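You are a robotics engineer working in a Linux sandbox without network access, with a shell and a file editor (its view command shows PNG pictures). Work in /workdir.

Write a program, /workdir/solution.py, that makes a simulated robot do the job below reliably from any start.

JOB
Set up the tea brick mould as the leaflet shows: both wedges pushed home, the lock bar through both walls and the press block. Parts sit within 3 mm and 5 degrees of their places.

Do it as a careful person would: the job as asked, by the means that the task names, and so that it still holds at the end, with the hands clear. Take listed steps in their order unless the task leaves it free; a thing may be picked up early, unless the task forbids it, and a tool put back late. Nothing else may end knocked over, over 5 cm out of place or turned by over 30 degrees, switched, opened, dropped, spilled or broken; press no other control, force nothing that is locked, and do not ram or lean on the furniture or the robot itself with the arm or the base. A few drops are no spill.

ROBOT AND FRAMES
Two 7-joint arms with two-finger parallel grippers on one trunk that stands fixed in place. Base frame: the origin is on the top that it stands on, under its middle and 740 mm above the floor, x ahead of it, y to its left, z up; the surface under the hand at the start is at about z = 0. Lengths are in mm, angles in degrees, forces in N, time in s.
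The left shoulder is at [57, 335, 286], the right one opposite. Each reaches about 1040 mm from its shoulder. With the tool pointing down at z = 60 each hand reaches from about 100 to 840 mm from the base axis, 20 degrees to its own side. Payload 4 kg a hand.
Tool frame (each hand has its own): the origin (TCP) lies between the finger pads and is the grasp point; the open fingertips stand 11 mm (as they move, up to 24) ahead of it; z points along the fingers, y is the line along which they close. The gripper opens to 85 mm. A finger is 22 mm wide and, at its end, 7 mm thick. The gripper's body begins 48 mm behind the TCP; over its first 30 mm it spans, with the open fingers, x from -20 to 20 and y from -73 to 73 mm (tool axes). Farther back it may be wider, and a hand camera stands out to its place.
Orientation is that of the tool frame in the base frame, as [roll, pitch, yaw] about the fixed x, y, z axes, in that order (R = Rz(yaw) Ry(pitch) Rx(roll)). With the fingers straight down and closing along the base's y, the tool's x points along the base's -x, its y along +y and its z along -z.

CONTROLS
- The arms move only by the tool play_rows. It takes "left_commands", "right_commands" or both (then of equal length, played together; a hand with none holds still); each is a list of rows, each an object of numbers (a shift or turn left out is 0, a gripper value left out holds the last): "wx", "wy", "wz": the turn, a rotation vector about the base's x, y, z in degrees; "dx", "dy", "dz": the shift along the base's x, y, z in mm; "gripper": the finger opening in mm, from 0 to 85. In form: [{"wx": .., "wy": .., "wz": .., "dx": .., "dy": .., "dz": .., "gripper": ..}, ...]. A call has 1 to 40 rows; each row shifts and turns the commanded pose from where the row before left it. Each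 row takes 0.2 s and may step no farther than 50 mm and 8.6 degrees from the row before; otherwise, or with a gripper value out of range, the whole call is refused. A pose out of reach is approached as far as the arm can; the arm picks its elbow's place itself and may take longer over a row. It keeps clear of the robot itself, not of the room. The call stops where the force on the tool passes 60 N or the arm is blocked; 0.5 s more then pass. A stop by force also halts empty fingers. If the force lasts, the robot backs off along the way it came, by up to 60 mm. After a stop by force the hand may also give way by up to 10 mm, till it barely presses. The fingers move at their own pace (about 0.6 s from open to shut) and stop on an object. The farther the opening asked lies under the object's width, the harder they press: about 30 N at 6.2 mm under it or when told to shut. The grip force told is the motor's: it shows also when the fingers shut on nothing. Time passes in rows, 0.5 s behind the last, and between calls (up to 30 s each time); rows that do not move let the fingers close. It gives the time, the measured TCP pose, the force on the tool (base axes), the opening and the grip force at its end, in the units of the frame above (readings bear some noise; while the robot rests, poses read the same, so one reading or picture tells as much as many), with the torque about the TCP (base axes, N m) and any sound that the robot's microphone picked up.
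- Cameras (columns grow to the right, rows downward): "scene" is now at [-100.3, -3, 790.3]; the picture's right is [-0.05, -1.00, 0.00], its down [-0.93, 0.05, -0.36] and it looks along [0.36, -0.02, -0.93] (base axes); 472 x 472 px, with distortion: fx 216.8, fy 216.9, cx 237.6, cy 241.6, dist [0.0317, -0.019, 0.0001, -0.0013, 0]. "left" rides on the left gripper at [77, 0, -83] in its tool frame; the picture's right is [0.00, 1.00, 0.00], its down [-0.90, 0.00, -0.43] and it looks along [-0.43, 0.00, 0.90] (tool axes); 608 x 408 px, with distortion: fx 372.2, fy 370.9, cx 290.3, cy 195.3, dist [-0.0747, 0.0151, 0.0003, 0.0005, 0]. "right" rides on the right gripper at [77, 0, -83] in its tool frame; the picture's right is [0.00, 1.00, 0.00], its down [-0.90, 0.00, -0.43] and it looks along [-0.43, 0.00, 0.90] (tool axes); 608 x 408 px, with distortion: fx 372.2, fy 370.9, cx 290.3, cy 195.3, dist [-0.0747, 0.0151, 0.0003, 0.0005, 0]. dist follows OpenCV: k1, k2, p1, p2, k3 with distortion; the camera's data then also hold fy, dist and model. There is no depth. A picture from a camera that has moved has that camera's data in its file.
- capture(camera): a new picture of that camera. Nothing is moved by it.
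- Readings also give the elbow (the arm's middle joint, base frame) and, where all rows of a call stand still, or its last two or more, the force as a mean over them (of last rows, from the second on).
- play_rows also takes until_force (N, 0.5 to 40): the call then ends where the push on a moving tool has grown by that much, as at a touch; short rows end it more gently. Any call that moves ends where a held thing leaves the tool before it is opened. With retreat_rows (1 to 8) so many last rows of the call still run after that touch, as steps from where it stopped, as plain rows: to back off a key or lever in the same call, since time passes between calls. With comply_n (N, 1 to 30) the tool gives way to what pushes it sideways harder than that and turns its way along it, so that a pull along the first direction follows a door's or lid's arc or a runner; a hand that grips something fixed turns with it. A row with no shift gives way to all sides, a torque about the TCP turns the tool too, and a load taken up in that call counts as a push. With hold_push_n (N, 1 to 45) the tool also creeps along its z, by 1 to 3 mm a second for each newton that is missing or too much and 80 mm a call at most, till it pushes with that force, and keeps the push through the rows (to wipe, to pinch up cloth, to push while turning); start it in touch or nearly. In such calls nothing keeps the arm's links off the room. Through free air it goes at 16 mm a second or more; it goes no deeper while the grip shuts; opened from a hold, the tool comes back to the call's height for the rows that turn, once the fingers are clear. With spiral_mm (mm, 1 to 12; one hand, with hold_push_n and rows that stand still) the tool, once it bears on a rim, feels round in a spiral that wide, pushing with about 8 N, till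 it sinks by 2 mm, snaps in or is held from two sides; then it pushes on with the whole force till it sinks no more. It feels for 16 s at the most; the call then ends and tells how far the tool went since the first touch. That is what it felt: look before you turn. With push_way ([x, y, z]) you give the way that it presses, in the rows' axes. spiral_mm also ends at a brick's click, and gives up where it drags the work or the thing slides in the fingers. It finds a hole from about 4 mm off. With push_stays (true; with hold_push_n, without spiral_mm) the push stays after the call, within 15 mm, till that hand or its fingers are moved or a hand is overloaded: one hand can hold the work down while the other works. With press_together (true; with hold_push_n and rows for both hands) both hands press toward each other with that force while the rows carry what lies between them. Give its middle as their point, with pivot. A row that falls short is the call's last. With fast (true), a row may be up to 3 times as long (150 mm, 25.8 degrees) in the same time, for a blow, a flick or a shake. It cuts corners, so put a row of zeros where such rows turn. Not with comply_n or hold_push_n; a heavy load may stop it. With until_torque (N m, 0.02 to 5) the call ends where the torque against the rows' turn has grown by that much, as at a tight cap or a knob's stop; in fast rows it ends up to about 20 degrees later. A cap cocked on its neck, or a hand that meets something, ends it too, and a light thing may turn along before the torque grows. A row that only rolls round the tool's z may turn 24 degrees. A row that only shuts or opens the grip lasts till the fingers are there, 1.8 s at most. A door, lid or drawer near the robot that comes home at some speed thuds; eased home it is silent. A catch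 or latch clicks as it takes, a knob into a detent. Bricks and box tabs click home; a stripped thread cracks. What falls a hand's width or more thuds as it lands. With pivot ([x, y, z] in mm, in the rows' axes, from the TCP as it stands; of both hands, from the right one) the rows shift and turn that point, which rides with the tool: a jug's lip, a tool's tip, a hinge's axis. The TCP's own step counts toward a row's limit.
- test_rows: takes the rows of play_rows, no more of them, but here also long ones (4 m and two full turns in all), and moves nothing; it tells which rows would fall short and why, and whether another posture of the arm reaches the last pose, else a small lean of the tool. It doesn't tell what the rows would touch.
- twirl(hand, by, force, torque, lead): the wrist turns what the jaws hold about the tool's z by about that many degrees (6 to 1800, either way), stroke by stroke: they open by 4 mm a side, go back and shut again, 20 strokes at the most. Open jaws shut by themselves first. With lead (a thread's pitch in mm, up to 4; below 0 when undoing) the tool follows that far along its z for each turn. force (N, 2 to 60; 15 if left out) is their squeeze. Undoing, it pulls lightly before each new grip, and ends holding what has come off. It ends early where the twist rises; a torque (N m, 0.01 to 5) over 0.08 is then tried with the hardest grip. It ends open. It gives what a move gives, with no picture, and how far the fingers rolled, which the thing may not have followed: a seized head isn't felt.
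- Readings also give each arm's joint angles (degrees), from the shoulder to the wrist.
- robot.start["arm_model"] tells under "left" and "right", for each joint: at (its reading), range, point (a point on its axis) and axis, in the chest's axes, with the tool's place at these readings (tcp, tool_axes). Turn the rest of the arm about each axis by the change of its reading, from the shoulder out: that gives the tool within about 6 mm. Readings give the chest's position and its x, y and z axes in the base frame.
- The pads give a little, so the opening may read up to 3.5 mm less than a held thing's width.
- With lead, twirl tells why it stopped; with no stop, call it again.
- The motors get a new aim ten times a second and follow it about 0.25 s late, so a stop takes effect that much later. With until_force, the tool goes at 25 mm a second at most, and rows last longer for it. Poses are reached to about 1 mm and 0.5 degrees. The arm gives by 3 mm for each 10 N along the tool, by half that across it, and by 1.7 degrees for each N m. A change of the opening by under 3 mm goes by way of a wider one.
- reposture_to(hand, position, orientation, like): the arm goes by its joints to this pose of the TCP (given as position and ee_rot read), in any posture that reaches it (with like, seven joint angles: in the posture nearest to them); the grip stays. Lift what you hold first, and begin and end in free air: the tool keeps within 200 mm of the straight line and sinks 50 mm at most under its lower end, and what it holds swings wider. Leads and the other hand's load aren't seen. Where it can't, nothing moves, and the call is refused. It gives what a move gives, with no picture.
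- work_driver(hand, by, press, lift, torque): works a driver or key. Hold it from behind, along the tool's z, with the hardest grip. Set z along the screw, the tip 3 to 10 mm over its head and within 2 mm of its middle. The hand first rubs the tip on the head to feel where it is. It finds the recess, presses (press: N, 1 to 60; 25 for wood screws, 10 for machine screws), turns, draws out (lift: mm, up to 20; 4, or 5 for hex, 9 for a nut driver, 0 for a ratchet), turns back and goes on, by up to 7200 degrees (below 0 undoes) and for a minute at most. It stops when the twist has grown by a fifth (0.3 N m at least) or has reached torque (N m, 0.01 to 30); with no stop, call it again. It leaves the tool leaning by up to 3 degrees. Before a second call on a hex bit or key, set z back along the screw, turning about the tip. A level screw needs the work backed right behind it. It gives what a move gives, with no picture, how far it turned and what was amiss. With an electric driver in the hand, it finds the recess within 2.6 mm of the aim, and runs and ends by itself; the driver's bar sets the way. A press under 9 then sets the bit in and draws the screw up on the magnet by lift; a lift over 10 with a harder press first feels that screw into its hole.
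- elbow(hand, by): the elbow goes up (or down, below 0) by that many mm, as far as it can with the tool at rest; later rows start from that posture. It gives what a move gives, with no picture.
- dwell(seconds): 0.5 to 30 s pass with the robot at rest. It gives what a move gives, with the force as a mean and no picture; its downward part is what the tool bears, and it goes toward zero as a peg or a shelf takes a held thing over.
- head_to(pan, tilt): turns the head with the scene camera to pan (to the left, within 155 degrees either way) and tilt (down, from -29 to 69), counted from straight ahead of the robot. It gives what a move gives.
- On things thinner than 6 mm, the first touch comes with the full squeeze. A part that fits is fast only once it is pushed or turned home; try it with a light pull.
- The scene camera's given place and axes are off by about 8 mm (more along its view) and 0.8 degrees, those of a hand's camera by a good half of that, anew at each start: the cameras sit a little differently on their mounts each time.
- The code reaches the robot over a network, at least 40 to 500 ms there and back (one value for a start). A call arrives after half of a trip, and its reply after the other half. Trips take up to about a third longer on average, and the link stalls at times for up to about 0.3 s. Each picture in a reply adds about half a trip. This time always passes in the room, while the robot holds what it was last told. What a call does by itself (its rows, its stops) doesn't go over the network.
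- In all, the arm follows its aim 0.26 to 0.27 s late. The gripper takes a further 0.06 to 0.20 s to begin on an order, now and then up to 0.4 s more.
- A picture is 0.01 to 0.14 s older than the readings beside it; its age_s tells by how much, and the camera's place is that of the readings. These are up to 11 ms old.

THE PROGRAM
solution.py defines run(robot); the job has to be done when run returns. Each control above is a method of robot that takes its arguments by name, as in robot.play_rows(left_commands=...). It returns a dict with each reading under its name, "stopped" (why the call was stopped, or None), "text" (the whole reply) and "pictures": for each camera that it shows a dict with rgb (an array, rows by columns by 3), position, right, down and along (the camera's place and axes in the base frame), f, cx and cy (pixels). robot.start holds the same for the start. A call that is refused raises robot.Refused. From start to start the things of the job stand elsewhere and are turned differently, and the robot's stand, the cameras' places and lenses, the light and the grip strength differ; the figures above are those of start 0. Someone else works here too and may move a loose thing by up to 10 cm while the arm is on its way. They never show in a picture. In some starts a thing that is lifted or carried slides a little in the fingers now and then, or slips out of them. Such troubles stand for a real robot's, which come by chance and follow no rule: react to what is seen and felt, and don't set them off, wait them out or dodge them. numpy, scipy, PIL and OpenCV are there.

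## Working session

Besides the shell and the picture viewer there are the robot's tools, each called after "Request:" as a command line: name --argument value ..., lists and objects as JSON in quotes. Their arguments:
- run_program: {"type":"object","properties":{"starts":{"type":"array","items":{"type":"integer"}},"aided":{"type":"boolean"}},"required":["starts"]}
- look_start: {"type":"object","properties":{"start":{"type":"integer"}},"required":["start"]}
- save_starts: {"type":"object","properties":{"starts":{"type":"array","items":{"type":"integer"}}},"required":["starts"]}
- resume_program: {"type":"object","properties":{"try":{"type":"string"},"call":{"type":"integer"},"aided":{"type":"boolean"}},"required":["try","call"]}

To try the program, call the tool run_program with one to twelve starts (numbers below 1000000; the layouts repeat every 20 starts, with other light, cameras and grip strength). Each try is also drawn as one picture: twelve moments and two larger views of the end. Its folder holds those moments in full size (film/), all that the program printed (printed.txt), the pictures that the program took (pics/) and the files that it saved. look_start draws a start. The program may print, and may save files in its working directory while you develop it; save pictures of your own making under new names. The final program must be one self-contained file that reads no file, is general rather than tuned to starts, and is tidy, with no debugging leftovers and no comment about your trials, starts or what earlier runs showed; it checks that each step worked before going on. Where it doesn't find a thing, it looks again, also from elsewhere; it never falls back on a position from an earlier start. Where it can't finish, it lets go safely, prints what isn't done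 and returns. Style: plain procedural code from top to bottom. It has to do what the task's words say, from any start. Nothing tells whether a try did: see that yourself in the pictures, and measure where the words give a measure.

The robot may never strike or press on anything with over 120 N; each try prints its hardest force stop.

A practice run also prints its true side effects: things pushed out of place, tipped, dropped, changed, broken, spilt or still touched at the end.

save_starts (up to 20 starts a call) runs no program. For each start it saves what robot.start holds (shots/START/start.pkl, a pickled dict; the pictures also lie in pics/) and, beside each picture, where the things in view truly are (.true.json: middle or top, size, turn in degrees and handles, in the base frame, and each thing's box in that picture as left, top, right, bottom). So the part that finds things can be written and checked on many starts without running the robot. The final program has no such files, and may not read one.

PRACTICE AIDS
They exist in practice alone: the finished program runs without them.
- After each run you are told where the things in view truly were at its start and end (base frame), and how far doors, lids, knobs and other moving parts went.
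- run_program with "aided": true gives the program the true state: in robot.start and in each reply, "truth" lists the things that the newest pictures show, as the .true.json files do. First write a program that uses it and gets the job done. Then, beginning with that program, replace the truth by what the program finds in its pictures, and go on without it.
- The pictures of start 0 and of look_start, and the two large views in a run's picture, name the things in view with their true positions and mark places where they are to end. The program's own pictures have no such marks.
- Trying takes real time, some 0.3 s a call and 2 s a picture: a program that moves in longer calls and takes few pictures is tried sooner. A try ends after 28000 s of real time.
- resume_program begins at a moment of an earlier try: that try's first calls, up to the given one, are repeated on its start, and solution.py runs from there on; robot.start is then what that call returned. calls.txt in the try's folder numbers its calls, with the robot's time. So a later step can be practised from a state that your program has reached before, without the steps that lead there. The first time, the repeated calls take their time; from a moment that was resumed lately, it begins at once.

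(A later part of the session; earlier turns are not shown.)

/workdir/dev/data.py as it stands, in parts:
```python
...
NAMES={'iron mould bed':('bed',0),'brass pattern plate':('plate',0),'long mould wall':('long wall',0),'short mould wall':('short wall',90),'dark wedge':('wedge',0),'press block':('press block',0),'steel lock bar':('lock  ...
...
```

```bash
cd /workdir && cat $(ls -d runs/* | tail -1)/log.txt
```

```text
still cmd [0. 0. 0.] err [0.1 0.  0.7] [0.  0.  0.1] [5.7, 25.7, -39.7, 101.4, 18.6, 59.7, -22.0]
x.15 cmd [0.15 0.   0.  ] err [-0.   0.   0.7] [0.  0.  0.1] [5.7, 25.7, -39.7, 101.4, 18.6, 59.7, -22.0]
x.15 cmd [0.3 0.  0. ] err [-0.2  0.   0.6] [0.  0.  0.1] [5.7, 25.7, -39.7, 101.4, 18.6, 59.7, -22.0]
x.15 cmd [0.45 0.   0.  ] err [-0.3  0.   0.7] [0.  0.  0.1] [5.7, 25.7, -39.7, 101.4, 18.6, 59.7, -22.0]
x.15 cmd [0.6 0.  0. ] err [-0.5  0.   0.6] [0.  0.  0.1] [5.7, 25.7, -39.7, 101.4, 18.6, 59.7, -22.0]
x.15 cmd [0.75 0.   0.  ] err [-0.6  0.   0.7] [0.  0.  0.1] [5.7, 25.7, -39.7, 101.4, 18.6, 59.7, -22.0]
x.15 cmd [0.9 0.  0. ] err [-0.9 -0.1 -0.6] [0.  0.  0.2] [5.7, 25.7, -39.7, 101.5, 18.7, 59.5, -22.0]
x.15 cmd [1.05 0.   0.  ] err [-1.  -0.1 -0.5] [0.  0.  0.1] [5.7, 25.7, -39.7, 101.5, 18.7, 59.6, -22.0]
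x.15 cmd [1.2 0.  0. ] err [-1.2 -0.1 -0.5] [0.  0.  0.1] [5.7, 25.7, -39.7, 101.5, 18.7, 59.6, -22.0]
x.15 cmd [1.35 0.   0.  ] err [-0.2 -0.1  0.6] [0.  0.  0.1] [5.6, 25.7, -39.7, 101.2, 18.7, 59.8, -21.9]
x.15 cmd [1.5 0.  0. ] err [-0.5 -0.1  0.5] [0.  0.  0.1] [5.6, 25.7, -39.7, 101.2, 18.7, 59.8, -21.9]
x.15 cmd [1.65 0.   0.  ] err [-0.6 -0.1  0.5] [0.  0.  0.1] [5.6, 25.7, -39.7, 101.2, 18.7, 59.8, -21.9]
x.15 cmd [1.8 0.  0. ] err [-0.8 -0.1  0.5] [0.  0.  0.1] [5.6, 25.7, -39.7, 101.2, 18.7, 59.8, -21.9]
x.15 cmd [1.95 0.   0.  ] err [-0.9 -0.1  0.5] [0.  0.  0.1] [5.6, 25.7, -39.7, 101.2, 18.7, 59.8, -21.9]
x.15 cmd [2.1 0.  0. ] err [-1.1 -0.1  0.5] [0.  0.  0.1] [5.6, 25.7, -39.7, 101.2, 18.7, 59.8, -21.9]
x.4 cmd [2.5 0.  0. ] err [-0.3 -0.4  0.5] [0.  0.  0.1] [5.6, 25.8, -39.6, 101.1, 18.7, 59.8, -21.8]
x.4 cmd [2.9 0.  0. ] err [-0.8 -0.4  0.5] [0.  0.  0.1] [5.6, 25.8, -39.6, 101.1, 18.7, 59.8, -21.8]
x.4 cmd [3.3 0.  0. ] err [-1.2 -0.4  0.5] [0.  0.  0.1] [5.6, 25.8, -39.6, 101.1, 18.7, 59.8, -21.8]
x.4 cmd [3.7 0.  0. ] err [-0.6 -0.3  0.5] [0.  0.  0.1] [5.6, 25.9, -39.6, 101.0, 18.7, 59.9, -21.7]
x.4 cmd [4.1 0.  0. ] err [-1.  -0.3  0.6] [0.  0.  0.1] [5.6, 25.9, -39.6, 101.0, 18.7, 59.9, -21.7]
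x.4 cmd [4.5 0.  0. ] err [-0.2 -0.6  0.6] [0.  0.  0.1] [5.6, 26.0, -39.5, 100.8, 18.8, 59.9, -21.6]
x.4 cmd [4.9 0.  0. ] err [-0.6  0.4  0.4] [0.  0.  0.1] [5.7, 26.1, -39.5, 100.7, 18.8, 60.0, -21.8]
x.4 cmd [5.3 0.  0. ] err [-1.   0.4  0.4] [0.  0.  0.1] [5.7, 26.1, -39.5, 100.7, 18.8, 60.0, -21.8]
y.4 cmd [5.3 0.4 0. ] err [-1.   0.   0.4] [0.  0.  0.1] [5.7, 26.1, -39.5, 100.7, 18.8, 60.0, -21.8]
y.4 cmd [5.3 0.8 0. ] err [-1.  -0.4  0.4] [0.  0.  0.1] [5.7, 26.1, -39.5, 100.7, 18.8, 60.0, -21.8]
y.4 cmd [5.3 1.2 0. ] err [-0.8  0.4  0.2] [0.  0.  0.1] [5.9, 26.2, -39.5, 100.6, 18.8, 60.0, -21.9]
y.4 cmd [5.3 1.6 0. ] err [-0.8 -0.   0.3] [0.  0.  0.1] [5.9, 26.2, -39.5, 100.6, 18.8, 60.0, -21.9]
y.4 cmd [5.3 2.  0. ] err [-0.6  0.2  0.3] [0.  0.  0.1] [6.0, 26.3, -39.4, 100.5, 18.9, 60.1, -22.0]
y.4 cmd [5.3 2.4 0. ] err [-0.6 -0.2  0.4] [0.  0.  0.1] [6.0, 26.2, -39.4, 100.5, 18.9, 60.1, -22.0]
y.4 cmd [5.3 2.8 0. ] err [-0.6  0.4  0.2] [0.  0.  0.1] [6.2, 26.3, -39.4, 100.4, 18.9, 60.1, -22.1]
y.4 cmd [5.3 3.2 0. ] err [-0.7  0.   0.2] [0.  0.  0.1] [6.2, 26.3, -39.4, 100.4, 18.9, 60.1, -22.1]
updown cmd [5.3 3.2 0. ] err [-0.8  0.1 -0.4] [0.  0.  0.1] [6.2, 26.4, -39.3, 100.4, 18.9, 60.0, -22.1]
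updown cmd [5.3 3.2 0. ] err [-1.  -0.1  0. ] [0.  0.  0.1] [6.2, 26.3, -39.3, 100.5, 18.8, 60.0, -22.0]
updown cmd [5.3 3.2 0. ] err [-1.1  0.   0. ] [0.  0.  0.1] [6.3, 26.3, -39.3, 100.5, 18.8, 60.0, -22.0]
updown cmd [5.3 3.2 0. ] err [-1.  -0.1 -0.1] [0.  0.  0.1] [6.3, 26.3, -39.2, 100.5, 18.8, 60.0, -22.0]
updown cmd [5.3 3.2 0. ] err [-0.9 -0.1 -0.5] [0.  0.  0.1] [6.3, 26.3, -39.1, 100.5, 18.8, 59.9, -22.0]
updown cmd [5.3 3.2 0. ] err [-1.   0.1 -0.5] [0.  0.1 0.1] [6.4, 26.3, -39.1, 100.5, 18.8, 60.0, -22.0]
updown+.2 cmd [5.5 3.2 0. ] err [-1.2  0.3 -0.1] [0.  0.1 0.1] [6.4, 26.3, -39.1, 100.4, 18.7, 60.0, -22.0]
updown+.2 cmd [5.7 3.2 0. ] err [-1.   0.4 -0.2] [0.  0.1 0.1] [6.5, 26.3, -39.0, 100.4, 18.7, 60.0, -21.9]
updown+.2 cmd [5.9 3.2 0. ] err [-1.2  0.6  0.1] [0.  0.  0.1] [6.5, 26.3, -39.0, 100.3, 18.7, 60.1, -21.9]
updown+.2 cmd [6.1 3.2 0. ] err [-0.4 -0.2 -0.3] [0.  0.  0.1] [6.5, 26.3, -38.9, 100.3, 18.7, 60.0, -21.8]
updown+.2 cmd [6.3 3.2 0. ] err [-0.6  0.  -0.2] [0.  0.1 0.1] [6.5, 26.3, -38.8, 100.3, 18.6, 60.1, -21.8]
updown+.2 cmd [6.5 3.2 0. ] err [-0.3 -0.2  0. ] [0.  0.  0.1] [5.6, 26.7, -40.2, 100.2, 19.4, 60.3, -22.4]
updown+.2 cmd [6.7 3.2 0. ] err [-1.4  0.1 -0.1] [0.  0.1 0.2] [5.7, 26.6, -40.1, 100.3, 19.4, 60.3, -22.5]
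updown+.2 cmd [6.9 3.2 0. ] err [-0.8  0.3  0.3] [0.  0.1 0.2] [5.7, 26.7, -40.1, 100.1, 19.4, 60.3, -22.4]
updown slow cmd [6.9 3.2 0. ] err [-0.7  0.2  0. ] [0.  0.1 0.1] [5.8, 26.7, -40.0, 100.2, 19.3, 60.3, -22.4]
updown slow cmd [6.9 3.2 0. ] err [-0.9 -0.1 -0.7] [0.  0.1 0.1] [5.8, 26.7, -39.9, 100.3, 19.3, 60.2, -22.4]
updown slow cmd [6.9 3.2 0. ] err [-1.  -0.3  0.2] [0.  0.  0.1] [5.8, 26.6, -39.9, 100.2, 19.2, 60.3, -22.3]
updown slow cmd [6.9 3.2 0. ] err [-0.9 -0.3  0.1] [0.  0.  0.1] [5.8, 26.6, -39.8, 100.2, 19.2, 60.3, -22.2]
updown slow cmd [6.9 3.2 0. ] err [-0.9 -0.5 -0.2] [0.  0.  0.1] [5.9, 26.6, -39.8, 100.2, 19.2, 60.2, -22.2]
updown slow cmd [6.9 3.2 0. ] err [-0.8 -0.5  0.3] [0.  0.  0.1] [5.9, 26.5, -39.7, 100.2, 19.2, 60.3, -22.1]
updown fast cmd [6.9 3.2 0. ] err [-1.8 -0.4 -0.7] [0.  0.1 0.2] [6.0, 26.5, -39.5, 100.4, 19.0, 60.1, -22.1]
updown fast cmd [6.9 3.2 0. ] err [-1.6 -0.7 -0.2] [0.  0.1 0.1] [6.1, 26.3, -39.2, 100.4, 18.8, 60.1, -21.9]
updown fast cmd [6.9 3.2 0. ] err [-0.8 -0.5  0. ] [0.  0.1 0.1] [6.4, 26.4, -39.0, 100.2, 18.7, 60.1, -21.8]
updown fast cmd [6.9 3.2 0. ] err [-0.9  0.3 -0.4] [0.  0.1 0.2] [5.6, 26.8, -40.3, 100.2, 19.6, 60.3, -22.6]
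updown fast cmd [6.9 3.2 0. ] err [-0.4  0.   0.1] [0.  0.1 0.1] [5.7, 26.7, -40.0, 100.1, 19.4, 60.3, -22.4]
updown fast cmd [6.9 3.2 0. ] err [-0.8  0.4 -0.2] [0.  0.1 0.1] [6.0, 26.7, -39.8, 100.1, 19.3, 60.2, -22.3]
[400.0, -100.0, 199.7] [-180.0, 0.0, 30.2] 88.6
[399.9, -100.4, 199.7] [-180.0, 0.0, 30.1] 89.6
[399.9, -100.4, 199.7] [-180.0, 0.0, 30.1] 90.5
[399.9, -100.4, 199.7] [-180.0, 0.0, 30.1] 91.5
```

```bash
cd /workdir && export OMP_NUM_THREADS=1 OPENBLAS_NUM_THREADS=1 && cat > /tmp/t.py <<'EOF'
exec(open('/workdir/dev/data.py').read())
import json
for n in range(20):
    seen={}
    for f in glob.glob(f'shots/{n}/pics/*.true.json'):
        for t in json.load(open(f))['things']:
            if t['name'] not in NAMES and 'leaflet' not in t['name']: seen[t['name']]=(t['centre'],t['size'])
    for f in glob.glob(f'runs/*_start{n}/shots.pkl')+glob.glob(f'runs/*_start{n}/views.pkl'):
        d=pickle.load(open(f,'rb'))
        L=d.get('shots') or d.get('views') if isinstance(d,dict) else d
        for s in L:
            for t in s.get('truth') or []:
                if t['name'] not in NAMES and 'leaflet' not in t['name']: seen[t['name']]=(t['centre'],t['size'])
    print(n,seen)
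EOF
python /tmp/t.py
```

```text
0 {}
1 {}
2 {'flask collar': ([350.0, -585.0, 15.0], [55.0, 55.0, 29.0]), 'bamboo flask cap': ([375.0, -685.0, 17.0], [55.0, 55.0, 34.0]), 'grip sleeve': ([255.0, -665.0, 28.0], [60.0, 60.0, 56.0]), 'glass flask': ([295.0, -800.0, 60.0], [59.0, 59.0, 120.0])}
3 {'flask collar': ([350.0, -85.0, 15.0], [55.0, 55.0, 29.0]), 'bamboo flask cap': ([375.0, -185.0, 17.0], [55.0, 55.0, 34.0]), 'grip sleeve': ([255.0, -165.0, 28.0], [60.0, 60.0, 56.0]), 'glass flask': ([295.0, -300.0, 60.0], [59.0, 59.0, 120.0])}
4 {'flask collar': ([350.0, -485.0, 15.0], [55.0, 55.0, 29.0])}
5 {'flask collar': ([350.0, -585.0, 15.0], [55.0, 55.0, 29.0]), 'bamboo flask cap': ([375.0, -685.0, 17.0], [55.0, 55.0, 34.0]), 'grip sleeve': ([255.0, -665.0, 28.0], [60.0, 60.0, 56.0])}
6 {'flask collar': ([350.0, -535.0, 15.0], [55.0, 55.0, 29.0])}
7 {}
8 {'flask collar': ([350.0, -535.0, 15.0], [55.0, 55.0, 29.0])}
9 {'grip sleeve': ([255.0, -565.0, 28.0], [60.0, 60.0, 56.0]), 'flask collar': ([350.0, -485.0, 15.0], [55.0, 55.0, 29.0]), 'bamboo flask cap': ([375.0, -585.0, 17.0], [55.0, 55.0, 34.0]), 'tea tin': ([290.0, 790.0, 34.0], [72.0, 72.0, 107.0]), 'glass flask': ([295.0, -700.0, 60.0], [59.0, 59.0, 120.0])}
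10 {'flask collar': ([350.0, -385.0, 15.0], [55.0, 55.0, 29.0])}
11 {'flask collar': ([350.0, -485.0, 15.0], [55.0, 55.0, 29.0])}
12 {}
13 {'flask collar': ([350.0, -485.0, 15.0], [55.0, 55.0, 29.0])}
14 {'flask collar': ([350.0, -585.0, 15.0], [55.0, 55.0, 29.0]), 'bamboo flask cap': ([375.0, -685.0, 17.0], [55.0, 55.0, 34.0]), 'grip sleeve': ([255.0, -665.0, 28.0], [60.0, 60.0, 56.0])}
15 {'flask collar': ([300.0, -535.0, 15.0], [55.0, 55.0, 29.0])}
16 {}
17 {'flask collar': ([350.0, -485.0, 15.0], [55.0, 55.0, 29.0]), 'bamboo flask cap': ([375.0, -585.0, 17.0], [55.0, 55.0, 34.0])}
18 {}
19 {'flask collar': ([300.0, -485.0, 15.0], [55.0, 55.0, 29.0]), 'bamboo flask cap': ([325.0, -585.0, 17.0], [55.0, 55.0, 34.0])}
```

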